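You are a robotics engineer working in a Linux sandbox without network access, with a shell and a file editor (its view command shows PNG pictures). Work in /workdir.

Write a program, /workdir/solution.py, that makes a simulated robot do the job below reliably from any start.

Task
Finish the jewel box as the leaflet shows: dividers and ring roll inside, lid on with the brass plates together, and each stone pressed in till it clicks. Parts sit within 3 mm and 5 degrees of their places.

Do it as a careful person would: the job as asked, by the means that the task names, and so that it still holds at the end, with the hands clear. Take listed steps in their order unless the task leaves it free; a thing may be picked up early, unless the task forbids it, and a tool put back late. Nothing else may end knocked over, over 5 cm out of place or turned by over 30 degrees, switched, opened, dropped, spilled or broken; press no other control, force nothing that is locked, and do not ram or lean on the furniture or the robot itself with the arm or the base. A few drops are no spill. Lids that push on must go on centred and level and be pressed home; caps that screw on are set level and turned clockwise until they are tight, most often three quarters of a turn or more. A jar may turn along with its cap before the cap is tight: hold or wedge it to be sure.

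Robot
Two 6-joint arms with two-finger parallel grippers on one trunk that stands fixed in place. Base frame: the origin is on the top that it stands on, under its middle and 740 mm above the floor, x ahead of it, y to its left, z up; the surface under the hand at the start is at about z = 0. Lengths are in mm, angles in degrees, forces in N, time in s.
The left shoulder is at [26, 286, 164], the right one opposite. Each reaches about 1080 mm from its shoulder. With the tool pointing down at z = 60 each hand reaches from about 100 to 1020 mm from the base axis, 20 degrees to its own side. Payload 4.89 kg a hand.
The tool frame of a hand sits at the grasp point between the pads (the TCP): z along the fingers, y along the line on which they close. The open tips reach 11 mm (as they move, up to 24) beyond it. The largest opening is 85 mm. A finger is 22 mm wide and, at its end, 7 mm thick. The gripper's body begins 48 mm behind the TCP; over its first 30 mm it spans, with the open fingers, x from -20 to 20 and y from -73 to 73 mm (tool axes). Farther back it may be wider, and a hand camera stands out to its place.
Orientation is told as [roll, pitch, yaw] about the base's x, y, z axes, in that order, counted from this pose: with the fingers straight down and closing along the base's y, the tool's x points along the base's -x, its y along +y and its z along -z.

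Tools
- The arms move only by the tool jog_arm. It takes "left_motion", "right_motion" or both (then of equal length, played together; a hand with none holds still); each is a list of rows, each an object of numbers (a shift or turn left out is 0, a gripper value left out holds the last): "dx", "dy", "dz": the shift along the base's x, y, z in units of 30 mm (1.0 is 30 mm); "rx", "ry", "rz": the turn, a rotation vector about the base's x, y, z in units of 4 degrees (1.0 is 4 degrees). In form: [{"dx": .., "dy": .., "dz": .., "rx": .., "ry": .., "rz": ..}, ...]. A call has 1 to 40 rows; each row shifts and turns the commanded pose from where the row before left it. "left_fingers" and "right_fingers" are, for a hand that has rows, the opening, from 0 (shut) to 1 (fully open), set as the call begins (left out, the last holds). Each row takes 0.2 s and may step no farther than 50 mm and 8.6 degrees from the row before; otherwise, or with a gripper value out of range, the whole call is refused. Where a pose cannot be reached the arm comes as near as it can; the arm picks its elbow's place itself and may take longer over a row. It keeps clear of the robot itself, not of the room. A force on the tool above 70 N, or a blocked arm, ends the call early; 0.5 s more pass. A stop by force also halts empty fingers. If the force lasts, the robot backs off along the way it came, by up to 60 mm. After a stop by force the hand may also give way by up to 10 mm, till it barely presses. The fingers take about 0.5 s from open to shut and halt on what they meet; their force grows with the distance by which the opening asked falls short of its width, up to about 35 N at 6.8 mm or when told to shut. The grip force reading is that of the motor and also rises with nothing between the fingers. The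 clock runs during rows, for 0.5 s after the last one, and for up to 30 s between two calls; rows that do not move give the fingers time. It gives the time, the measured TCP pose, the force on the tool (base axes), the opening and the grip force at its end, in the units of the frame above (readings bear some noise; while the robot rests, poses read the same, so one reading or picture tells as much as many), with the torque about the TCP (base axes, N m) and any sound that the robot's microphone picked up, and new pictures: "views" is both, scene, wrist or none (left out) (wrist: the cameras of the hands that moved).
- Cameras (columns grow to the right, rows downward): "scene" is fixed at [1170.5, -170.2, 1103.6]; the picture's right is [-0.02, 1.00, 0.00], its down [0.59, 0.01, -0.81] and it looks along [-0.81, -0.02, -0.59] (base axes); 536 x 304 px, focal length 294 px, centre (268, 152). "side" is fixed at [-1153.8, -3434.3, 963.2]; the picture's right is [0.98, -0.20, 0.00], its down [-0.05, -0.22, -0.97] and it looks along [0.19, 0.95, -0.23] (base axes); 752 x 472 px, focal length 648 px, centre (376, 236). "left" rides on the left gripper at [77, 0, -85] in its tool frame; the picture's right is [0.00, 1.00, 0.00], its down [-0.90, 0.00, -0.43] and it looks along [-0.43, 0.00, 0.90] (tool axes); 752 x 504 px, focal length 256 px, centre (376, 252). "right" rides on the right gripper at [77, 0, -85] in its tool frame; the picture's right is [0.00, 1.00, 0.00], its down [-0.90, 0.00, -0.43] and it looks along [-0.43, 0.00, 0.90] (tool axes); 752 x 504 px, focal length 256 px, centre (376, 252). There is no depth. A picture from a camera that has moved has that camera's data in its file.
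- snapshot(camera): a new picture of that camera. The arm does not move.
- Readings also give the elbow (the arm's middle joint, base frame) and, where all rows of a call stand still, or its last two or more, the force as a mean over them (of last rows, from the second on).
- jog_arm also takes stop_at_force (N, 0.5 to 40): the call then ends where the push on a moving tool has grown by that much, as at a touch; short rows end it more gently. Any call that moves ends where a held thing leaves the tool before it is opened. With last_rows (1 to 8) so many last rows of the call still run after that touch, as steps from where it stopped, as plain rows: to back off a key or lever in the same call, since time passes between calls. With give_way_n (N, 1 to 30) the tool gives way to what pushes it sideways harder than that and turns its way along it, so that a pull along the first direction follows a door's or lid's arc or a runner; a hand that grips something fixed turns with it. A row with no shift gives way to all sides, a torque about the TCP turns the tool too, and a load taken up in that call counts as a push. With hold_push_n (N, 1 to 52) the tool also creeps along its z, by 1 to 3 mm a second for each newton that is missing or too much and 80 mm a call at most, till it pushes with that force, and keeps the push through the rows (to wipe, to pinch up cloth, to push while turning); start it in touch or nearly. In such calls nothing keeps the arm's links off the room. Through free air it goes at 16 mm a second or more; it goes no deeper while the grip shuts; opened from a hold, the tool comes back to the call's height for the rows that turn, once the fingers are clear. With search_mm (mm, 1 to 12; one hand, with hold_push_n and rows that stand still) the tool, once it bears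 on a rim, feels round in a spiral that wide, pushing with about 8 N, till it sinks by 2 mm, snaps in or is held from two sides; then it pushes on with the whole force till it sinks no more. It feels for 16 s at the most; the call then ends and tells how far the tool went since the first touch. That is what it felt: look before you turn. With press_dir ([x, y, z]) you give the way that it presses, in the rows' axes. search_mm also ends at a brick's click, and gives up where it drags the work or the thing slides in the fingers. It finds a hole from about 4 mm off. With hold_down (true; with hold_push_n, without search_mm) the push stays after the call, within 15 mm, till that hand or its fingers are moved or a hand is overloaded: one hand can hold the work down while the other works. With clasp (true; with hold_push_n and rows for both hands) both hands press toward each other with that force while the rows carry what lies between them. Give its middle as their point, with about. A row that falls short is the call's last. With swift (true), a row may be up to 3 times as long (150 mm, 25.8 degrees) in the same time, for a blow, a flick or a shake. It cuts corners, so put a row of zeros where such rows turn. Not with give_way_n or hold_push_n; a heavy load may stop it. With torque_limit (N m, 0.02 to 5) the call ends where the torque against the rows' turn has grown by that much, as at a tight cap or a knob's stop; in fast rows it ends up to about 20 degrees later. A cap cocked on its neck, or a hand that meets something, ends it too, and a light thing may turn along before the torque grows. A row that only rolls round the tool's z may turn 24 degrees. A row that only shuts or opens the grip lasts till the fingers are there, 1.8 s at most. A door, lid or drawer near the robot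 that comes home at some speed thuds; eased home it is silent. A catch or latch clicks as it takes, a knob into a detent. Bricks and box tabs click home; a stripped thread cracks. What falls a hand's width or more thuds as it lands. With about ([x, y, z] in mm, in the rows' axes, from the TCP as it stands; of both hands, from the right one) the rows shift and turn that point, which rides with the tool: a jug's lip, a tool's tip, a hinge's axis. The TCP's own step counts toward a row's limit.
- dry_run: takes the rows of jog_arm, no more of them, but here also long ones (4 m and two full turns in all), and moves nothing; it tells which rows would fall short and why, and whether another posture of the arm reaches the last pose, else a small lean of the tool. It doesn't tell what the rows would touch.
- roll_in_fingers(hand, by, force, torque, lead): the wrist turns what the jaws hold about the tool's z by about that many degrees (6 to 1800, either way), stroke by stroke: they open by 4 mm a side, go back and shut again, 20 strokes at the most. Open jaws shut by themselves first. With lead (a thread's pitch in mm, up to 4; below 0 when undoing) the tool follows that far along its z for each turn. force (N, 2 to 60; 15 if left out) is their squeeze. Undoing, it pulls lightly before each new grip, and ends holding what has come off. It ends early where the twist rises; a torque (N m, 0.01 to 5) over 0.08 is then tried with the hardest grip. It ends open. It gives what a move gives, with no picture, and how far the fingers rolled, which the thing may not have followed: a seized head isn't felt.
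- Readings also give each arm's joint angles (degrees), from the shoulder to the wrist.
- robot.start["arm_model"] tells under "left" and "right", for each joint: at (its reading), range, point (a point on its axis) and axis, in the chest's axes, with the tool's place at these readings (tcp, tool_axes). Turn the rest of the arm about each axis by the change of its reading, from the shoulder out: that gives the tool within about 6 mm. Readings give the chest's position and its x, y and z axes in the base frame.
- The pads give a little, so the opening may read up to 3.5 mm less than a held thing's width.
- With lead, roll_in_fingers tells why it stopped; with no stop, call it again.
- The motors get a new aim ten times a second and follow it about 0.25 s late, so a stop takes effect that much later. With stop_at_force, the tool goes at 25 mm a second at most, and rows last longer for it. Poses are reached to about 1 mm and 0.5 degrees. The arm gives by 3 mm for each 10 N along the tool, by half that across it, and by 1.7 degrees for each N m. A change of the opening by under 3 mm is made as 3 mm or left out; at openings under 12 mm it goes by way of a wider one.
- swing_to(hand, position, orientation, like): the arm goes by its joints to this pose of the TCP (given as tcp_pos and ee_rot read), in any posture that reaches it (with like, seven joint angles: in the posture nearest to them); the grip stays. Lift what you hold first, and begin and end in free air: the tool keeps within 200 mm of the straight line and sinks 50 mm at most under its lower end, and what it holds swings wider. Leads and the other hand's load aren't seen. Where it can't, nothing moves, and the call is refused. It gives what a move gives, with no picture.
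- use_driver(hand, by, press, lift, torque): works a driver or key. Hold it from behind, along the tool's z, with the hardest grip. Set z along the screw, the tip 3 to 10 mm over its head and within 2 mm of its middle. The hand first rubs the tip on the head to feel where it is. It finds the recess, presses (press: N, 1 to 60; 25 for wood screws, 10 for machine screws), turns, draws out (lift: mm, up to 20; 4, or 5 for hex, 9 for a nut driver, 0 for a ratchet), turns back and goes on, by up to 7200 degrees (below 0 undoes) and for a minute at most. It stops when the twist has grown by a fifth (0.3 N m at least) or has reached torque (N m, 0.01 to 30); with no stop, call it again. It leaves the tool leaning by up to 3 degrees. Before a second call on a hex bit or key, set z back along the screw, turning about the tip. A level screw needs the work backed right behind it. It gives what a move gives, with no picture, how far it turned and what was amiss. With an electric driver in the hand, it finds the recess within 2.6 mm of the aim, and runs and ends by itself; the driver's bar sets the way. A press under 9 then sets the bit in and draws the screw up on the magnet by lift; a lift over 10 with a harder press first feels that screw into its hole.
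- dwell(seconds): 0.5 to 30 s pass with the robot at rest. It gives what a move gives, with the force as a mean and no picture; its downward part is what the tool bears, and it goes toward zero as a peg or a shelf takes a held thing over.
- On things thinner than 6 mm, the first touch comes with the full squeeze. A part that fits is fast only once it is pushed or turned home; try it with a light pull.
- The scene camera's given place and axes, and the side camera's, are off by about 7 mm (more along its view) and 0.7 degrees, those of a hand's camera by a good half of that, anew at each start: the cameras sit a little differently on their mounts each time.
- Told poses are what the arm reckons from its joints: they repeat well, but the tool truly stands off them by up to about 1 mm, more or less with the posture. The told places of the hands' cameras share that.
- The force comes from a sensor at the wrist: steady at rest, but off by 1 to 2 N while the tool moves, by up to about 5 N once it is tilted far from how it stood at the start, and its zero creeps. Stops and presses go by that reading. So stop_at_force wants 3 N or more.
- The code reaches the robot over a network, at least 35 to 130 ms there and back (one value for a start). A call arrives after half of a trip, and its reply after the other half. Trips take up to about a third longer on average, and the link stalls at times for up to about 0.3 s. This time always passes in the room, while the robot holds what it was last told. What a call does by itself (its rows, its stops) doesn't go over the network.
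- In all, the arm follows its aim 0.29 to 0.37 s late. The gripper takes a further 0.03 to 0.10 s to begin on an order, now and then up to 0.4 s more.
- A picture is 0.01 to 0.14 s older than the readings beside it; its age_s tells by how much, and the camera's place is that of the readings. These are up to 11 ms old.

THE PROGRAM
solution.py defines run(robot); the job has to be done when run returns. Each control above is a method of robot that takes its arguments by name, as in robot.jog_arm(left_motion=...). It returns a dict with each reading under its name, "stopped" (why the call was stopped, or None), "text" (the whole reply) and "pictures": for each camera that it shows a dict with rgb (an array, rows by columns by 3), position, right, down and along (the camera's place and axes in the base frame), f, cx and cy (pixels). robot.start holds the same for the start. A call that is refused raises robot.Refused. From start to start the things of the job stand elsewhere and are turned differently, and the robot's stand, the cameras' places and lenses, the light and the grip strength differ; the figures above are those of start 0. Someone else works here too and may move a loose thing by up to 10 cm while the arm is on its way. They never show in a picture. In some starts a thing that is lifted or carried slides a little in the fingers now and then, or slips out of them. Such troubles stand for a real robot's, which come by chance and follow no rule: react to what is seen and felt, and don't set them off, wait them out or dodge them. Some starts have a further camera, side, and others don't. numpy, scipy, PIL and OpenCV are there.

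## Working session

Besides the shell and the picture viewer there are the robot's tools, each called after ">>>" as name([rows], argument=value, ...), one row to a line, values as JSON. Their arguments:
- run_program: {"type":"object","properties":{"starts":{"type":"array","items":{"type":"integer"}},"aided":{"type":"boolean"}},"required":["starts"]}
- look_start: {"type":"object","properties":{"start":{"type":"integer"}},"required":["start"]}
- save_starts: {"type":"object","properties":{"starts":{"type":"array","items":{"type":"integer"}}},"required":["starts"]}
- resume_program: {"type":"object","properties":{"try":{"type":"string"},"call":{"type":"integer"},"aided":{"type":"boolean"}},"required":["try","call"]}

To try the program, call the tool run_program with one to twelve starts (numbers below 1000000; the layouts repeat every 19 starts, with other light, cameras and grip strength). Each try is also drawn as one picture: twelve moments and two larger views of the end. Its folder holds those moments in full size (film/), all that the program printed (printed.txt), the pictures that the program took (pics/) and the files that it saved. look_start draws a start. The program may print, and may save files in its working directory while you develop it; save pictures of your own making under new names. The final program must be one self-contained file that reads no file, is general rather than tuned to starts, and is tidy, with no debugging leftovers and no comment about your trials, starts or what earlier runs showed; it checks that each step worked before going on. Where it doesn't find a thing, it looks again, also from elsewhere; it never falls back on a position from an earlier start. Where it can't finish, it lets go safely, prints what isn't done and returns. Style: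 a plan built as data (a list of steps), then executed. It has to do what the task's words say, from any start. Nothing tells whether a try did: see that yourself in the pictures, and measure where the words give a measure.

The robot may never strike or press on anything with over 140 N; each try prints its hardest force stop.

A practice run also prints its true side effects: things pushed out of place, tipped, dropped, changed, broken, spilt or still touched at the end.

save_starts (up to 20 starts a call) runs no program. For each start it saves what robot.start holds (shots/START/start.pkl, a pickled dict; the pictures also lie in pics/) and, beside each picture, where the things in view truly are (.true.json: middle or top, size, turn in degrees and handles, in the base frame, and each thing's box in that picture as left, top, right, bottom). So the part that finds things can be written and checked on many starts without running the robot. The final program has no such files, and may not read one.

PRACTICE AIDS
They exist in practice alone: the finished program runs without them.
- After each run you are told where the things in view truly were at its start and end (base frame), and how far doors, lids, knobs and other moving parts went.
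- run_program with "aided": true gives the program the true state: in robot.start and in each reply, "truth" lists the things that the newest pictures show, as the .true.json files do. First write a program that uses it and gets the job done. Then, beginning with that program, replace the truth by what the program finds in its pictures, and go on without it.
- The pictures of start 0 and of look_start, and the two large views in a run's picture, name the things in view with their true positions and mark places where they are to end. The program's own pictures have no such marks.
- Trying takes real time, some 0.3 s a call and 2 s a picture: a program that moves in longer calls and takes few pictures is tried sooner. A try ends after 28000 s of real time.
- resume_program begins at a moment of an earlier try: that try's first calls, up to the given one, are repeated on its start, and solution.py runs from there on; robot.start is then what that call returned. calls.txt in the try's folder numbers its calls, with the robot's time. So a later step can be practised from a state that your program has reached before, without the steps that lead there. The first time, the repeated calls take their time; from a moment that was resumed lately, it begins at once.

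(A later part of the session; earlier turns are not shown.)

```bash
cd /workdir; cat src/d_fit.py src/e_scene.py
```

```text
# ---------------------------------------------------------------- fitting shapes to pictures

class Evidence:
    """How well the colours in some views speak for a shape here or there, among known bodies.

    Lenient evidence takes any colour for the shape's but that of what it might lie on.
    """

    def __init__(self, shape, views, others, lenient=False):
        self.shape, self.maps = shape, []
        ground = [stuff for stuff in map(STUFFS.index, ("table", "board")) if stuff not in shape.stuffs]
        for view in views:
            depth, behind = view.drawn(others)
            gains = {}
            for stuff in shape.stuffs:
                gain = 2 * view.shares[..., stuff] - 1
                explained = (behind == stuff) | (behind == STUFFS.index("paper"))
                gains[stuff] = np.where(explained, np.minimum(gain, 0), gain)
            if lenient:
                gains = dict.fromkeys(gains, 1 - 2 * view.shares[..., ground].sum(2))
            self.maps.append((view, depth, gains))

    @staticmethod
    def _in_sight(view, depth, x, y, z):
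        """Columns, rows and distances of points in the camera's frame, and whether they show."""
        distance, scale = np.sqrt(x * x + y * y + z * z), view.focus / np.maximum(z, 1)
        column, row = x * scale + float(view.middle[0]), y * scale + float(view.middle[1])
        return column, row, distance, distance < cv2.remap(depth, column, row, cv2.INTER_NEAREST) + 6

    def at(self, points):
        """For a 2-D array of points, how surely the views show the shape's colours there."""
        total, count = 0, 0.5
        for view, depth, gains in self.maps:
            local = apply(inv(view.camera()), points).astype(np.float32)
            column, row, _, seen = self._in_sight(view, depth, *local.transpose(2, 0, 1))
            best = np.maximum.reduce(list(gains.values()))
            total = total + seen * cv2.remap(best, column, row, cv2.INTER_LINEAR)
            count = count + seen
        return total / count

    def rate(self, poses):
        """For each pose: the area that agrees less the area that does not, the area seen, and all."""
        skin, normals, stuffs = self.shape.skin
        score = area = whole = 0
        for view, depth, gains in self.maps:
            local = (inv(view.camera()) @ poses)[:, :3].transpose(1, 0, 2).astype(np.float32)
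            column, row, distance, seen = self._in_sight(
                view, depth, *(local[..., :3] @ np.float32(skin.T) + local[..., 3:]))
            eye = inv(poses)[:, :3] @ np.r_[view.eye, 1]
            facing = np.maximum(eye @ normals.T - (skin * normals).sum(1), 0) / distance ** 3
            facing *= self.shape.unhidden[((eye - self.shape.centre) @ DIRECTIONS.T).argmax(1)]
            whole, facing = whole + facing.sum(1) / len(self.maps), facing * seen
            area = area + facing.sum(1)
            for stuff, gain in gains.items():
                score = score + (facing * cv2.remap(gain, column, row, cv2.INTER_LINEAR)) @ (stuffs == stuff)
        return score, area, whole

    def agreement(self, pose):
        """Like rate, but for one pose and pixel by pixel: agreeing less other pixels, and all."""
        score = area = 0
        for view, depth, gains in self.maps:
            corners = view.project(apply(pose, self.shape.points))
            step = 1 + int(self.shape.radius / 45)
            low, high = np.clip([corners.min(0) // step * step, corners.max(0)], 0, view.size - 1)
            pixels = np.mgrid[int(low[0]):int(high[0]):step, int(low[1]):int(high[1]):step]
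            column, row = pixels.reshape(2, -1)
            own, stuffs, _, _ = cast([(self.shape, pose)], view.eye, view.rays(np.c_[column, row]))
            seen = own < depth[row, column] + 6
            area += seen.sum() * step ** 2
            score += sum(gain[row, column] @ (seen & (stuffs == stuff))
                         for stuff, gain in gains.items()) * step ** 2
        return score, area

    def climb(self, pose, spread, rounds=6):
        """The best pose near this one, by sampling ever closer around the best."""
        chance, spread = np.random.default_rng(0), np.array(spread, float)
        middle = np.zeros(6)
        for _ in range(rounds):
            changes = np.vstack([middle, middle + spread * chance.normal(size=(79, 6))])
            poses = np.array([nudged(pose, change, self.shape.centre) for change in changes])
            score = self.rate(poses)[0]
            best = np.argsort(-score)[:8]
            middle, spread = changes[best].mean(0), 0.3 * spread + 0.7 * changes[best].std(0)
        return poses[best[0]], score[best[0]]


Edges = namedtuple("Edges", "view points pixels across length before after")


def expected_edges(view, shape, pose, others, outline_only=False):
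    """The shape's edges that the view should show, with the stuff on either side."""
    point, along, one, two = shape.edges.transpose(1, 0, 2)
    way = apply(inv(pose), view.eye) - point
    sees_one, sees_two = (one * way).sum(1) > 0, (two * way).sum(1) > 0
    sharp = (sees_one != sees_two) | (sees_one & ((one * two).sum(1) < 0.8))
    point, along = point[sharp], along[sharp]
    world = apply(pose, point)
    pixels = view.project(world)
    step = view.project(apply(pose, point + along)) - pixels
    across = unit(step) @ [[0, 1], [-1, 0]]
    bodies = [(shape, pose), view.hand, *others]
    offsets = np.array([0, -0.3, 0.3, -3, 3])[:, None, None]
    hits = cast(bodies, view.eye, view.rays((pixels + offsets * across).reshape(-1, 2)))
    depth, stuff, normal, number = (hit.reshape(5, len(point), *hit.shape[1:]) for hit in hits)
    depth = np.minimum(depth, 1e5)
    shows = ((stuff[1] != stuff[2]) | ((normal[1] * normal[2]).sum(1) < 0.8) |
             (abs(depth[1] - depth[2]) > 4))
    keep = (shows & view.inside(pixels, 8) & (depth[0] > norm(world - view.eye, axis=1) - 1) &
            (number[1:3] == 0).any(0) & (number != 1).all(0))
    if outline_only:
        keep &= (number[1:3] != 0).any(0)
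    return Edges(view, point[keep], pixels[keep], across[keep], norm(step[keep], axis=1),
                 stuff[1, keep], stuff[2, keep])


def found_edges(edges, reach):
    """How far off each expected edge the likeliest true one lies, and how clear it is (0 to 1)."""
    view, count = edges.view, len(edges.points)
    if not count:
        return np.zeros(0), np.zeros(0)
    steps = np.arange(-np.ceil(reach) - 2, np.ceil(reach) + 2.1, 0.5)
    line = edges.pixels[:, None] + steps[:, None] * edges.across[:, None]
    along = (edges.across @ [[0, 1], [-1, 0]])[:, None]
    colours = np.mean([sample(view.smooth, line + k * along) for k in (-1, 0, 1)], 0)
    slope = norm(colours[:, 6:-2] - colours[:, 2:-6], axis=2)
    level = colours[:, 4:-4].mean(2)
    clear = slope / (slope + 0.08 * level + 4)
    cell = np.clip(np.rint(line), 0, view.size - 1).astype(int)
    side = (view.shares[cell[..., 1], cell[..., 0], edges.before[:, None]] -
            view.shares[cell[..., 1], cell[..., 0], edges.after[:, None]])
    fitting = np.clip(side[:, :-8] - side[:, 8:], -1, 1)
    steps = steps[4:-4]
    merit = np.sqrt(slope) * clear * (1.3 + fitting) * np.exp(-0.5 * (steps / reach) ** 2)
    merit[:, 1:-1] *= (slope[:, 1:-1] >= slope[:, :-2]) & (slope[:, 1:-1] >= slope[:, 2:])
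    row, peak = np.arange(count), 1 + merit[:, 1:-1].argmax(1)
    a, b, c = (slope[row, peak + k] for k in (-1, 0, 1))
    offset = steps[peak] + 0.25 * np.clip((a - c) / np.minimum(a - 2 * b + c, -1e-6), -1, 1)
    return offset, clear[row, peak] * (merit[row, peak] > 0) * (fitting[row, peak] > -0.5)


def edge_support(shape, pose, views, others):
    """The length of expected edge that is there less the length that is not, and all of it."""
    support = total = 0
    for view in views:
        edges = expected_edges(view, shape, pose, others)
        offset, clear = found_edges(edges, 2)
        support += (np.minimum(1.3 * clear, 1) * np.exp(-0.5 * (offset / 0.7) ** 2) - 0.35) @ edges.length
        total += edges.length.sum()
    return support, total


LEVEL = (20, 20, 0.01, 0.01, 0.01, 10)     # how far a pose may be off: shifts and turns
NEARLY_LEVEL = (20, 20, 0.15, 0.05, 0.05, 10)
FREE = (20, 20, 10, 10, 10, 10)
LENS_PLAY = np.array([4, 4, 6, 0.5, 0.5, 0.5])


def fit(bodies, views, others, play, reaches=(4, 2.5, 1.5), frame=np.eye(4), calibrate=False):
    """The poses at which the bodies' edges best meet those in the views.

    `play` is taken along the axes of `frame`.  With `calibrate` the views' lens is fitted too.
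    Edges are sought within each of `reaches` (pixels) in turn, from afar only the outline.
    """
    axes, lens = frame[:3, :3], views[0].lens
    scale = np.r_[np.tile(play, len(bodies)), LENS_PLAY if calibrate else []]
    state = np.r_[np.zeros(6 * len(bodies)), lens if calibrate else []]

    def poses_of(values):
        return [nudged(pose, np.r_[axes @ change[:3], axes @ change[3:]], shape.centre)
                for (shape, pose), change in zip(bodies, values[:6 * len(bodies)].reshape(-1, 6))]

    def misses(values):
        poses, trial = poses_of(values), values[-6:] if calibrate else None
        return np.concatenate([((edges.view.project(apply(poses[index], edges.points), trial) -
                                 edges.pixels) * edges.across).sum(1) - offset
                               for index, edges, offset, _ in seen])

    for reach in reaches:
        now = [(shape, pose) for (shape, _), pose in zip(bodies, poses_of(state))]
        seen = []
        for (index, body), view in product(enumerate(now), views):
            edges = expected_edges(view, *body, now[:index] + now[index + 1:] + others, reach > 5)
            seen.append((index, edges, *found_edges(edges, reach)))
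        trust = np.concatenate([clear ** 2 * edges.length / 3 for _, edges, _, clear in seen])
        start = state
        base = misses(start)
        slopes = np.array([(misses(start + 0.01 * step) - base) / 0.01 for step in np.eye(len(state))]).T
        for width in np.geomspace(reach, reach / 4, 6):
            weight = trust / (1 + ((base + slopes @ (state - start)) / width) ** 2) ** 2
            weighted = slopes.T * weight
            state = np.linalg.solve(weighted @ slopes + np.diag(scale ** -2),
                                    weighted @ (slopes @ start - base))
        if calibrate:
            lens[:] = state[-6:]
    return poses_of(state)


# ---------------------------------------------------------------- what lies where

class Thing:
    """A thing on the table.  Its pose is None while unknown; one that rides on a base moves with it."""

    def __init__(self, kind):
        self.kind, self.name, self.shape = kind, kind + " stone" * (kind in CUPS), SHAPES[kind]
        self.base = self.own_pose = self.last_seen = None
        self.level = None if kind in HOLDS else 0     # what it stands on, unless that may be anything

    @property
    def pose(self):
        if self.base is None:
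            return self.own_pose
        return None if self.base.pose is None else self.base.pose @ self.own_pose

    @pose.setter
    def pose(self, pose):
        self.own_pose = pose if self.base is None else inv(self.base.pose) @ pose

    @property
    def body(self):
        return self.shape, self.pose

    @property
    def centre(self):
        return apply(self.pose, self.shape.centre)

    @property
    def root(self):
        return self if self.base is None else self.base.root

    def ground(self, others):
        return Terrain(others) if self.level is None else Terrain([], self.level)

    def ride_on(self, base):
        pose, self.base = self.pose, base
        self.pose = pose

    def lose(self):
        if self.pose is not None:
            self.last_seen = self.centre
        self.base = self.own_pose = None


class Terrain:
    """The height of whatever stands on each spot of the table."""

    ORIGIN, SIZE = np.array([-200, -750]), (1500, 1100)

    def __init__(self, bodies, level=0):
        self.height = np.full(self.SIZE, level, np.float32)
        self.widened = {0: self.height}
        for shape, pose in bodies:
            for solid in shape.solids:
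                self._add(apply(pose, solid.points), solid.planes[:, :3] @ pose[:3, :3].T)

    def _add(self, points, normals):
        corners = points[:, :2] - self.ORIGIN
        low = np.clip(np.floor(corners.min(0)), 0, self.SIZE[::-1]).astype(int)
        high = np.clip(np.ceil(corners.max(0)) + 1, 0, self.SIZE[::-1]).astype(int)
        patch = self.height[low[1]:high[1], low[0]:high[0]]
        if not patch.size:
            return
        top = np.zeros(patch.shape, np.float32)
        cv2.fillConvexPoly(top, cv2.convexHull(np.rint(corners - low).astype(np.int32)),
                           float(points[:, 2].max()))
        x, y = (np.arange(a, b) + origin for a, b, origin in zip(low, high, self.ORIGIN))
        for normal in normals[normals[:, 2] > 0.1]:
            plane = (points @ normal).max() - normal[0] * x - normal[1] * y[:, None]
            top = np.minimum(top, plane / normal[2] + 0.5)
        np.maximum(patch, top, out=patch)

    def under(self, points, margin=0):
        """The greatest height within `margin` of each point."""
        step = 1 + margin // 6
        if margin not in self.widened:
            coarse = cv2.dilate(self.height, np.ones((step, step)))[::step, ::step]
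            disc = cv2.getStructuringElement(cv2.MORPH_ELLIPSE, (2 * (margin // step) + 1,) * 2)
            self.widened[margin] = cv2.dilate(coarse, disc)
        column, row = (((points[..., k] - self.ORIGIN[k]) / step + 0.5).astype(int) for k in (0, 1))
        heights = self.widened[margin]
        return heights.ravel()[np.ravel_multi_index((row, column), heights.shape, "clip")]

    def gap(self, points, margin=0):
        """How far the lowest of each set of points stays above what is under it."""
        return (points[..., 2] - self.under(points, margin)).min(-1)


def resting(shape, rest, yaw, spot):
    """The pose of a shape that lies in this way with its middle over a spot of a level surface."""
    pose = turn(z=yaw) @ turn(*rest) @ shift(*-shape.centre)
    return shift(spot[0], spot[1], spot[2] - apply(pose, shape.points)[:, 2].min()) @ pose


def yaws_of(shape, rest, step):
    """The turns about the vertical that make a difference to a shape lying in this way."""
    return range(0, 360 // len(shape.spins) if rest in (UPRIGHT, UPSIDE_DOWN) else 360, step)


def mismatch(shape, pose, target):
    """The distance and the angle between two poses of a shape, its symmetry allowed for."""
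    angle = min(norm(turn_of(pose @ turn(z=spin) @ inv(target))) for spin in shape.spins)
    if len(shape.spins) > 4:
        angle = tilt_of(inv(target) @ pose)
    return norm(apply(pose, shape.centre) - apply(target, shape.centre)), angle


class Scene:
    """All things, and the ways to find them in views."""

    def __init__(self, things):
        self.things = things

    def bodies(self, *left_out):
        return [thing.body for thing in self.things
                if thing.pose is not None and thing not in left_out]

    def spots(self, thing, evidence, terrain, near, reach):
        """Places on top of the terrain where the views show the thing's colours."""
        shape = thing.shape
        low, high = WORKTOP if near is None else np.clip(near[:2] + [[-reach], [reach]], *WORKTOP)
        ground = np.dstack(np.meshgrid(np.arange(low[0], high[0], 3), np.arange(low[1], high[1], 3), [0]))
        width, spots = np.sort(shape.size)[1], []
        for margin in (0, 12):
            ground[..., 2] = terrain.under(ground, margin)
            likely = np.maximum(evidence.at(ground + [0, 0, shape.size.min() * 0.6]), 0)
            likely = cv2.GaussianBlur(likely, (0, 0), width / 12 + 0.5)
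            for _ in range(int(6 + shape.radius / 10)):
                row, column = np.unravel_index(likely.argmax(), likely.shape)
                spot = ground[row, column].copy()
                if likely[row, column] > 0.12 and all(norm(spot - other) > 5 for other in spots):
                    spots.append(spot)
                cv2.circle(likely, (int(column), int(row)), int(2 + width / 14), 0, -1)
        return spots

    def find(self, thing, views, near=None, reach=170):
        """Searches the views for a thing, roughly; tells whether it is there."""
        shape, others = thing.shape, self.bodies(thing)
        evidence, trials = Evidence(shape, views, others), []
        terrain = thing.ground(others)
        for spot, rest in product(self.spots(thing, evidence, terrain, near, reach), shape.rests):
            poses = np.array([resting(shape, rest, yaw, spot) for yaw in yaws_of(shape, rest, 15)])
            score = evidence.rate(poses)[0] * (1 if rest == UPRIGHT else 0.9)
            trials += [(score[k], rest, poses[k]) for k in np.argsort(-score)[:2]]
        trials.sort(key=lambda trial: -trial[0])
        best, stray = (0, None), 3 + shape.radius / 7
        for _, rest, pose in trials[:5]:
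            pose, score = evidence.climb(pose, (stray, stray, 0, 0, 0, 10), 8)
            best = max(best, (score * (1 if rest == UPRIGHT else 0.9), pose), key=lambda b: b[0])
        if best[1] is not None:
            score, seen, whole = (value[0] for value in evidence.rate(best[1][None]))
            if seen > 0.4 * whole and score > 0.3 * seen:
                thing.pose = best[1]
                return True
        return False

    def settle(self, thing, views):
        """Fits a roughly known thing in every way it may lie and keeps the best.

        Gives how well that fits (0 to 1) and its lead over any other way of lying.
        """
        shape, others = thing.shape, self.bodies(thing)
        evidence, terrain, trials = Evidence(shape, views, others), thing.ground(others), []
        middle = thing.centre
        for rest in shape.rests:
            level = min(terrain.under(middle), middle[2])
            poses = np.array([resting(shape, rest, yaw, (*middle[:2], level))
                              for yaw in yaws_of(shape, rest, 10)])
            pose = poses[evidence.rate(poses)[0].argmax()]
            pose, _ = evidence.climb(pose, (3, 3, 0, 0, 0, 5), 4)
            starts = [pose]
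            if len(shape.spins) == 1 or rest not in (UPRIGHT, UPSIDE_DOWN):
                starts.append(nudged(pose, [0, 0, 0, 0, 0, 180], shape.centre))
            for pose in starts:
                ways = [(0, fit([(shape, pose)], views, others, LEVEL)[0])]
                if np.ptp(terrain.under(apply(pose, shape.skin[0]), 2)) > 2:
                    pose, _ = evidence.climb(pose, (3, 3, 2 + shape.radius / 8, 12, 12, 5), 8)
                    ways.append((0.02, fit([(shape, pose)], views, others, FREE)[0]))
                for handicap, pose in ways:
                    colour, area = evidence.agreement(pose)
                    merit = colour + 3 * edge_support(shape, pose, views, others)[0]
                    trials.append((merit - handicap * area, colour, area, pose))
        trials.sort(key=lambda trial: -trial[0])
        merit, colour, area, thing.pose = trials[0]
        rivals = [trial[0] for trial in trials if mismatch(shape, trial[3], thing.pose)[1] > 40]
        return colour / max(area, 1), merit - max(rivals, default=-np.inf)

    def refind(self, thing, view):
        """Searches near where a thing was, and takes it not to have been turned about."""
        before = thing.pose
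        thing.lose()
        if self.find(thing, [view], thing.last_seen) and thing.level is not None:
            if abs(wrapped(yaw_of(thing.pose) - yaw_of(before))) > 90:
                thing.pose = nudged(thing.pose, [0, 0, 0, 0, 0, 180], thing.shape.centre)

    def follow(self, thing, view):
        """Checks a thing against a new view, and searches for it if its place is bare."""
        if not view.inside(view.project(thing.centre), 10) or thing.kind == "leaflet":
            return
        riders = [other for other in self.things if other.root is thing]
        evidence = Evidence(thing.shape, [view], self.bodies(*riders), lenient=True)
        score, seen, whole = (value[0] for value in evidence.rate(thing.pose[None]))
        if seen > 0.6 * whole and score < 0:
            self.refind(thing, view)
```

```bash
cd /workdir; cat src/f_arm.py src/g_grips.py
```

```text
# ---------------------------------------------------------------- the arms

DOWN = np.diag([-1.0, 1, -1, 1])     # the tool pointing down, closing along y
HIGH = 340                           # a TCP height that clears everything on the table
CLEAR = 58                           # the height that hand and load keep to on their way
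Posture = namedtuple("Posture", "fine radius spin joints")


class Trouble(Exception):
    """Something did not go as planned: look again and retry."""


@lru_cache(None)
def outline_points(shape):
    return np.vstack([shape.edges[::2, 0], shape.skin[0], shape.points])


def between(start, goal, share, extra_turn=0):
    """Tool poses at these shares of the straight way: yaw and lean change evenly."""
    def split(pose):
        x, y, z, w = Rotation.from_matrix((pose @ DOWN)[:3, :3]).as_quat()
        yaw = np.degrees(2 * np.arctan2(z, w))
        return yaw, turn_of(turn(z=-yaw) @ pose @ DOWN)

    (yaw, lean), (last_yaw, last_lean) = split(start), split(goal)
    swing = wrapped(last_yaw - yaw) + extra_turn
    return np.array([shift(*(start[:3, 3] + s * (goal - start)[:3, 3])) @ turn(z=yaw + s * swing) @
                     turn(*(lean + s * (last_lean - lean))) @ DOWN for s in share])


def steps_of(path):
    """The shifts and rotation vectors from each pose of a path to the next."""
    turns = path[1:, :3, :3] @ path[:-1, :3, :3].transpose(0, 2, 1)
    return np.diff(path[:, :3, 3], axis=0), Rotation.from_matrix(turns).as_rotvec(degrees=True)


def paced(path, stride, twist):
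    """The same way in even steps of at most `stride` mm and `twist` degrees, eased at the ends."""
    shifts, turns = steps_of(path)
    clock = np.r_[0, np.cumsum(np.maximum(norm(shifts, axis=1) / stride,
                                          norm(turns, axis=1) / twist) + 1e-9)]
    sizes = np.r_[0.4, np.ones(int(np.ceil(max(clock[-1] - 0.8, 0)))), 0.4]
    poses = [path[0]]
    for moment in np.cumsum(sizes) / sizes.sum() * clock[-1]:
        k = min(np.searchsorted(clock, moment), len(clock) - 1) - 1
        share = (moment - clock[k]) / (clock[k + 1] - clock[k])
        poses.append(placed(turn(*(share * turns[k])) @ path[k], path[k, :3, 3] + share * shifts[k]))
    return np.array(poses)


def rows_of(path):
    return [dict(zip(("dx", "dy", "dz", "rx", "ry", "rz"), map(float, np.r_[way / 30, twist / 4])))
            for way, twist in zip(*steps_of(path))]


class Arm:
    """One arm with its hand and camera."""

    def __init__(self, robot, side):
        self.robot, self.side, self.sign = robot, side, 1 if side == "left" else -1
        self.base = np.array(robot.start["arm_model"][side]["point"][0])
        self.lens, self.calibrated, self.parked = np.zeros(6), False, False
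        self.load = self.hold = None      # the thing in the fingers and its pose in the tool frame
        self.heard = ""
        self.read(robot.start)

    def read(self, reply):
        self.pose = shift(*reply[self.side + "_tcp_pos"])
        self.pose[:3, :3] = Rotation.from_euler("xyz", reply[self.side + "_ee_rot"], True).as_matrix()
        self.pose = self.pose @ DOWN
        self.opening = float(np.clip(reply[self.side + "_width"], 0, 85))
        self.force = np.array(reply[self.side + "_wrist_force"])
        self.heard += str(reply.get("heard", ""))
        if self.load:
            self.load.pose = self.pose @ self.hold

    def posture(self, poses):
        """Whether the arm can take these tool poses, and where its wrist and forearm then are."""
        along, across = poses[:, :3, 2], -poses[:, :3, 0]
        wrist = poses[:, :3, 3] - 242 * along
        x, y, _ = (wrist - self.base).T
        radius = np.minimum(np.hypot(x, y), norm((poses[:, :3, 3] - self.base)[:, :2], axis=1))
        heading = np.arctan2(y, x) + self.sign * np.arcsin(np.minimum(134 / np.hypot(x, y), 1))
        ahead = np.c_[np.cos(heading), np.sin(heading), 0 * x]
        left = np.cross([0, 0, 1], ahead)
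        axis = unit(np.cross(along, left))
        knuckle = wrist - 100 * axis
        out, up = ((knuckle - self.base) * ahead).sum(1), knuckle[:, 2] - 164
        bend = np.arccos(np.clip((out ** 2 + up ** 2 - 425 ** 2 - 392 ** 2) / (2 * 425 * 392), -1, 1))
        rise = np.arctan2(up, out) + np.arctan2(392 * np.sin(bend), 425 + 392 * np.cos(bend))
        spin = np.degrees(np.arctan2((np.cross(across, axis) * along).sum(1), (axis * across).sum(1)))
        fine = ((radius > 200) & (bend > 0.25) & (bend < 2.8) & (abs(spin) < 172) &
                (abs((along * left).sum(1)) < 0.9))
        elbow = self.base + [0, 0, 164] + 425 * (ahead * np.cos(rise)[:, None] +
                                                 np.outer(np.sin(rise), [0, 0, 1]))
        forearm = knuckle + 127 * self.sign * left
        joints = [wrist + 50 * along, wrist, wrist - 45 * along, knuckle, (knuckle + forearm) / 2]
        joints += [forearm + share * (elbow - forearm) for share in (0, 0.2, 0.4, 0.6)]
        return Posture(fine, radius, spin, np.stack(joints, 1))

    def links_gap(self, posture, terrain):
        return terrain.gap(posture.joints, 45) - 45

    def route(self, goal, terrain, start=None, opening=None, load=None):
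        """A clear path to a tool pose, or None.  It passes over what is known and over CLEAR."""
        start = self.pose if start is None else start
        points = outline_points(hand_shape(round(self.opening if opening is None else opening)))
        if load is not None:
            points = np.vstack([points, load])
        way = (goal - start)[:3, 3] * [1, 1, 0]
        share = np.linspace(0, 1, 14 + int(norm(way) / 14))
        best, margin = (np.inf, None), 22 if load is None else 15
        for extra_turn in (0, 360, -360):
            straight = between(start, goal, share, extra_turn)
            for bulge in (0, 0.2, -0.2, 0.45, -0.45):
                path = straight.copy()
                path[:, :3, 3] += np.outer(bulge * np.sin(np.pi * share), np.cross([0, 0, 1], way))
                posture = self.posture(path)
                if not posture.fine[1:].all() or abs(np.diff(posture.spin)).max() > 90:
                    continue
                swept = apply(path, points)
                gap = np.minimum(terrain.gap(swept, 14), self.links_gap(posture, terrain))
                lack = np.maximum(margin - gap, CLEAR - swept[..., 2].min(1))
                need = path[:, 2, 3] + np.maximum(lack, 0)
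                shifts, turns = steps_of(path)
                run = np.r_[0, np.cumsum(norm(shifts[:, :2], axis=1) + 1.5 * norm(turns, axis=1))]
                path[:, 2, 3] = (need - np.maximum(abs(run[:, None] - run) - 15, 0)).max(1)
                cost = run[-1] + 4 * path[:, 2, 3].mean() + 3 * np.maximum(250 - posture.radius, 0).max()
                if cost < best[0] and need.max() < 480 and self.posture(path).fine[1:].all():
                    best = cost, np.array([start, *path, goal])
                    if not bulge and posture.radius.min() > 250 and need.max() < max(need[0], need[-1]) + 60:
                        break
        return best[1]

    def reaches(self, path):
        """Asks the robot whether it can follow a path that begins at the tool."""
        coarse = path[np.unique(np.linspace(0, len(path) - 1, 40).round().astype(int))]
        try:
            reply = self.robot.dry_run(**{self.side + "_motion": rows_of(coarse)})
        except self.robot.Refused:
            return False
        return "fall short" not in reply["text"]

    def jog(self, rows, fingers=None, **options):
        """Runs rows; tells whether they were stopped early."""
        if fingers is not None:
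            options[self.side + "_fingers"] = float(np.clip(fingers / 85, 0, 1))
        width = self.opening
        for first in range(0, len(rows), 40):
            reply = self.robot.jog_arm(**{self.side + "_motion": rows[first:first + 40]}, **options)
            self.read(reply)
            if self.load and fingers is None and (self.opening < 0.5 * width or
                                                  "left the tool" in (reply["stopped"] or "")):
                part, self.load = self.load, None
                part.lose()
                raise Trouble(f"the {part.name} slipped out of the fingers")
            if reply["stopped"]:
                return True
        return False

    def follow(self, path, stride=None, fingers=None):
        """Moves along a path through free air."""
        stride = stride or (26 if self.load else 45)
        rows = rows_of(paced(np.array(path), stride, 6 if self.load else 8))
        if self.jog(rows + [{"dx": 0.0}], fingers):
            raise Trouble("the hand was stopped on its way")
        if norm((self.pose - path[-1])[:3, 3]) > 5 or norm(turn_of(self.pose @ inv(path[-1]))) > 3:
            raise Trouble("the arm fell short")

    def go(self, goal, stride=None, fingers=None):
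        self.follow([self.pose, goal], stride, fingers)

    def aim(self, goal, within=(0.4, 0.4, 2)):
        """Goes to a pose close by, and again while it lands too far off in x, y or z."""
        for _ in range(4):
            if (abs(self.pose - goal)[:3, 3] < within).all() and norm(turn_of(self.pose @ inv(goal))) < 0.3:
                break
            self.go(goal, 15)

    def feel(self, goal, force, stride=4):
        """Moves straight to a pose but stops at a touch; tells whether it touched."""
        rows = rows_of(paced(np.array([self.pose, goal]), stride, 2))
        return self.jog(rows, stop_at_force=force)

    def search(self):
        """Feels round for the hole that the held part is to go into."""
        self.jog([{"dx": 0.0}] * 2, hold_push_n=10, search_mm=4, press_dir=[0, 0, -1])

    def press(self, most, till_click=False):
        """Presses straight down, harder and harder; tells whether a click was heard."""
        for force in range(18, most + 1, 10):
            if not (till_click and "snap" in self.heard):
                self.feel(shift(z=-force / 3 - 6) @ self.pose, force, 1.5)
        return "snap" in self.heard

    def set_fingers(self, opening):
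        self.jog([{"dx": 0.0}] * 3, opening)

    def release(self, opening):
        self.load = None
        self.set_fingers(opening)

    def swing(self, heading):
        """Rises and swings round the arm's own base, high over the table."""
        top = placed(self.pose, [*self.pose[:2, 3], max(HIGH, self.pose[2, 3])])
        x, y, _ = top[:3, 3] - self.base
        first, radius = np.degrees(np.arctan2(y, x)), np.hypot(x, y)
        spin = self.posture(top[None]).spin[0]
        share = np.linspace(0, 1, 30)
        level = between(turn(z=-first) @ top, DOWN, share)
        if abs(spin + wrapped(-yaw_of(level[0] @ DOWN))) > 90:
            level = between(turn(z=-first) @ top, DOWN, share, -360 * np.sign(spin))
        self.follow([self.pose] + [
            shift(*self.base) @ turn(z=first + s * (heading - first)) @
            placed(pose, [radius + min(2 * s, 1) * (450 - radius), 0, top[2, 3] + s * (HIGH - top[2, 3])])
            for s, pose in zip(share, level)])

    def look(self):
        return View(self.robot.snapshot(camera=self.side)["pictures"][self.side], self.lens, self.opening)


# ---------------------------------------------------------------- ways to hold a part

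Grip = namedtuple("Grip", "tool width cost")      # the tool's pose in the part's frame
Move = namedtuple("Move", "cost grip opening goal final")
Hold = namedtuple("Hold", "widths tips offsets leans")

# For seating a part: the width across each direction of closing, the finger tips' height over
# the part's foot, and how far off its middle and how leaning the fingers may be.
HOLDS = {
    "short divider": Hold({0: 6}, 11, (0, 20, -20), (0, 20, -20)),
    "long divider": Hold({0: 6}, 11, (0, 15, 35, -45), (0, 20, -20)),
    "ring roll": Hold({0: 36}, 10, (0,), (0,)),
    "lid": Hold({yaw: 20 for yaw in range(0, 180, 15)}, 25.5, (0,), (0, 15, -15)),
    "oval": Hold({0: 32, 90: 22}, 6.2, (0,), (0,)),
    "round": Hold({yaw: 21 for yaw in range(0, 180, 15)}, 6.2, (0,), (0,)),
    "square": Hold({0: 19, 90: 19}, 6.2, (0,), (0,)),
}


@lru_cache(None)
def seating_grips(kind):
    hold, grips = HOLDS[kind], []
    for (yaw, width), side, offset, lean in product(hold.widths.items(), (0, 180), hold.offsets,
                                                    hold.leans):
        slant = np.radians(lean)
        tips = shift(offset - 9 * np.tan(slant), 0, hold.tips + 11 * abs(np.sin(slant)))
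        tool = turn(z=yaw) @ tips @ turn(y=lean) @ turn(z=side) @ DOWN @ shift(z=-tip_reach(width))
        grips.append(Grip(tool, width, abs(offset) / 2 + abs(lean) + 3 * (width - min(hold.widths.values()))))
    return grips


def shifting_grips(shape, pose, rest):
    """Grips by which a part can be taken as it lies and be set down in another way."""
    cloud = np.vstack([solid.skin(max(0.7, shape.radius / 30))[0] for solid in shape.solids])
    ups = pose[2, :3], turn(*rest)[2, :3]
    closings = [turn(z=yaw) for yaw in range(0, 360, 15 if len(shape.spins) > 4 else 90)]
    grips = []
    for closing in closings + [turn(x=90), turn(x=-90)] * int(shape.radius > 40):
        across = cloud @ closing[:3, 1]
        width = np.ptp(across)
        if width > 81 or abs(ups[0] @ closing[:3, 1]) > 0.45 or abs(ups[1] @ closing[:3, 1]) > 0.1:
            continue
        faces = cloud[across > across.max() - 0.8], cloud[across < across.min() + 0.8]
        for lean in range(0, 360, 15):
            frame = shift(*shape.centre) @ closing @ turn(y=lean) @ DOWN
            tilts = np.degrees(np.arccos([-up @ frame[:3, 2] for up in ups]).real)
            if tilts.max() > 56:
                continue
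            pads, best = [apply(inv(frame), face) for face in faces], (0, None)
            for offset in (0, 3, -3, 6, -6) + (25, -25) * int(shape.radius > 40):
                corners = apply(frame, np.array(list(product((offset - 11, offset + 11),
                                                             (-width / 2 - 9, width / 2 + 9), [0]))))
                depth = min(12, *(((corners @ up).min() - (cloud @ up).min() - clear) / -(up @ frame[:3, 2])
                                  for up, clear in zip(ups, (1.5, -1.5 if rest == UPRIGHT else 0.5))))
                covered = min(((abs(pad[:, 0] - offset) < 11) & (pad[:, 2] < depth)).mean() for pad in pads)
                covered = min(1, covered * max(1, np.ptp(pads[0][:, 0]) / 22)) - abs(offset) / 150
                if covered > best[0]:
                    best = covered, frame @ shift(offset, 0, depth - tip_reach(width))
            if best[0] > 0.25:
                grips.append(Grip(best[1], width, 60 * (1 - best[0]) + tilts.sum() / 3 + width / 4))
    return grips


def strain(arm, tools, opening, terrain):
    """The cost of these tool poses: endless where they cannot be taken, high where it is tight."""
    posture = arm.posture(tools)
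    points = apply(tools, outline_points(hand_shape(round(opening))))
    cost = np.maximum(260 - posture.radius, 0) / 2 + np.maximum(abs(posture.spin) - 60, 0) / 12
    for margin, price in ((1, np.inf), (4, 25), (9, 10), (16, 4)):
        cost = cost + np.where(terrain.gap(points, margin) < 0, price, 0)
    fine = (posture.fine & arm.posture(tools @ shift(z=-60)).fine &
            (arm.links_gap(posture, terrain) > 5))
    return np.where(fine, cost, np.inf)


def pick_options(arm, pose, grips, terrain):
    """(cost, grip, opening) for the grips by which the arm can take a part, cheapest first."""
    options = []
    for width in {round(grip.width) for grip in grips}:
        some = [grip for grip in grips if round(grip.width) == width]
        tools = np.array([pose @ grip.tool for grip in some])
        wide, narrow = min(width + 18, 85), min(width + 8, 85)
        costs = strain(arm, tools, wide, terrain), strain(arm, tools, narrow, terrain) + 20
        options += [(min(a, b) + grip.cost, grip, wide if a <= b else narrow)
                    for a, b, grip in zip(*costs, some) if min(a, b) < np.inf]
    return sorted(options, key=lambda option: option[0])


def release_pose(kind, tool, width, terrain):
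    """Where the tool lets go: at the seat, or just above it if the fingers do not fit beside it."""
    if kind != "ring roll":
        return tool
    fingers = apply(tool, outline_points(hand_shape(round(width + 8))))
    return shift(z=2 - terrain.gap(fingers, 2)) @ tool


def seating_moves(arm, part, seat, terrain):
    """Moves that take the part straight to its seat."""
    moves = []
    for (cost, grip, opening), spin in product(pick_options(arm, part.pose, seating_grips(part.kind),
                                                            terrain), part.shape.spins):
        moves.append(Move(cost, grip, opening, seat @ turn(z=spin), True))
    costs = np.full(len(moves), np.inf)
    for width in {move.grip.width for move in moves}:
        some = [k for k, move in enumerate(moves) if move.grip.width == width]
        tools = np.array([release_pose(part.kind, moves[k].goal @ moves[k].grip.tool, width, terrain) for k in some])
        picks = np.array([part.pose @ moves[k].grip.tool for k in some])
        costs[some] = (strain(arm, tools, width + 8, terrain) +
                       abs(arm.posture(tools).spin - arm.posture(picks).spin) / 20)
    return [move._replace(cost=move.cost + cost) for move, cost in zip(moves, costs) if cost < np.inf]


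def free_spots(part, arms, terrain):
    """Bare places near the part that both arms reach."""
    spots = np.array(list(product(range(150, 560, 20), range(-320, 330, 20), [0])), float)
    room = sum(terrain.under(spots, int(part.shape.radius) + margin) > 0 for margin in (25, 45, 65))
    cost = norm(spots - part.centre, axis=1) + np.choose(room, [0, 100, 300, np.inf])
    for arm in arms:
        cost[norm(spots - arm.base, axis=1) < 290] = np.inf
    chosen = []
    while len(chosen) < 5 and cost.min() < np.inf:
        chosen.append(spots[cost.argmin()])
        cost[norm(spots - chosen[-1], axis=1) < 60] = np.inf
    return chosen


def shifting_moves(arm, part, spots, terrain):
    """Moves that set the part down on a bare spot, as nearly upright as one grip can turn it."""
    shape, moves = part.shape, []
    if part.kind == "lid":
        ways = [(UPRIGHT, seating_grips("lid"))]
    else:
        ways = [(rest, shifting_grips(shape, part.pose, rest))
                for rest in shape.rests if rest != UPSIDE_DOWN]
    for rest, grips in ways:
        goals = np.array([resting(shape, rest, yaw, spot) for spot in spots for yaw in range(0, 360, 30)])
        detour = np.repeat(np.arange(len(spots)) * 5, 12) + 150 * (rest != UPRIGHT)
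        for cost, grip, opening in pick_options(arm, part.pose, grips, terrain)[:16] if spots else ():
            tools = goals @ grip.tool
            spin = arm.posture((part.pose @ grip.tool)[None]).spin
            costs = strain(arm, tools, opening, terrain) + detour + abs(arm.posture(tools).spin - spin) / 20
            moves += [Move(cost + costs[k], grip, opening, goals[k], False)
                      for k in np.argsort(costs)[:2] if costs[k] < np.inf]
    return moves
```

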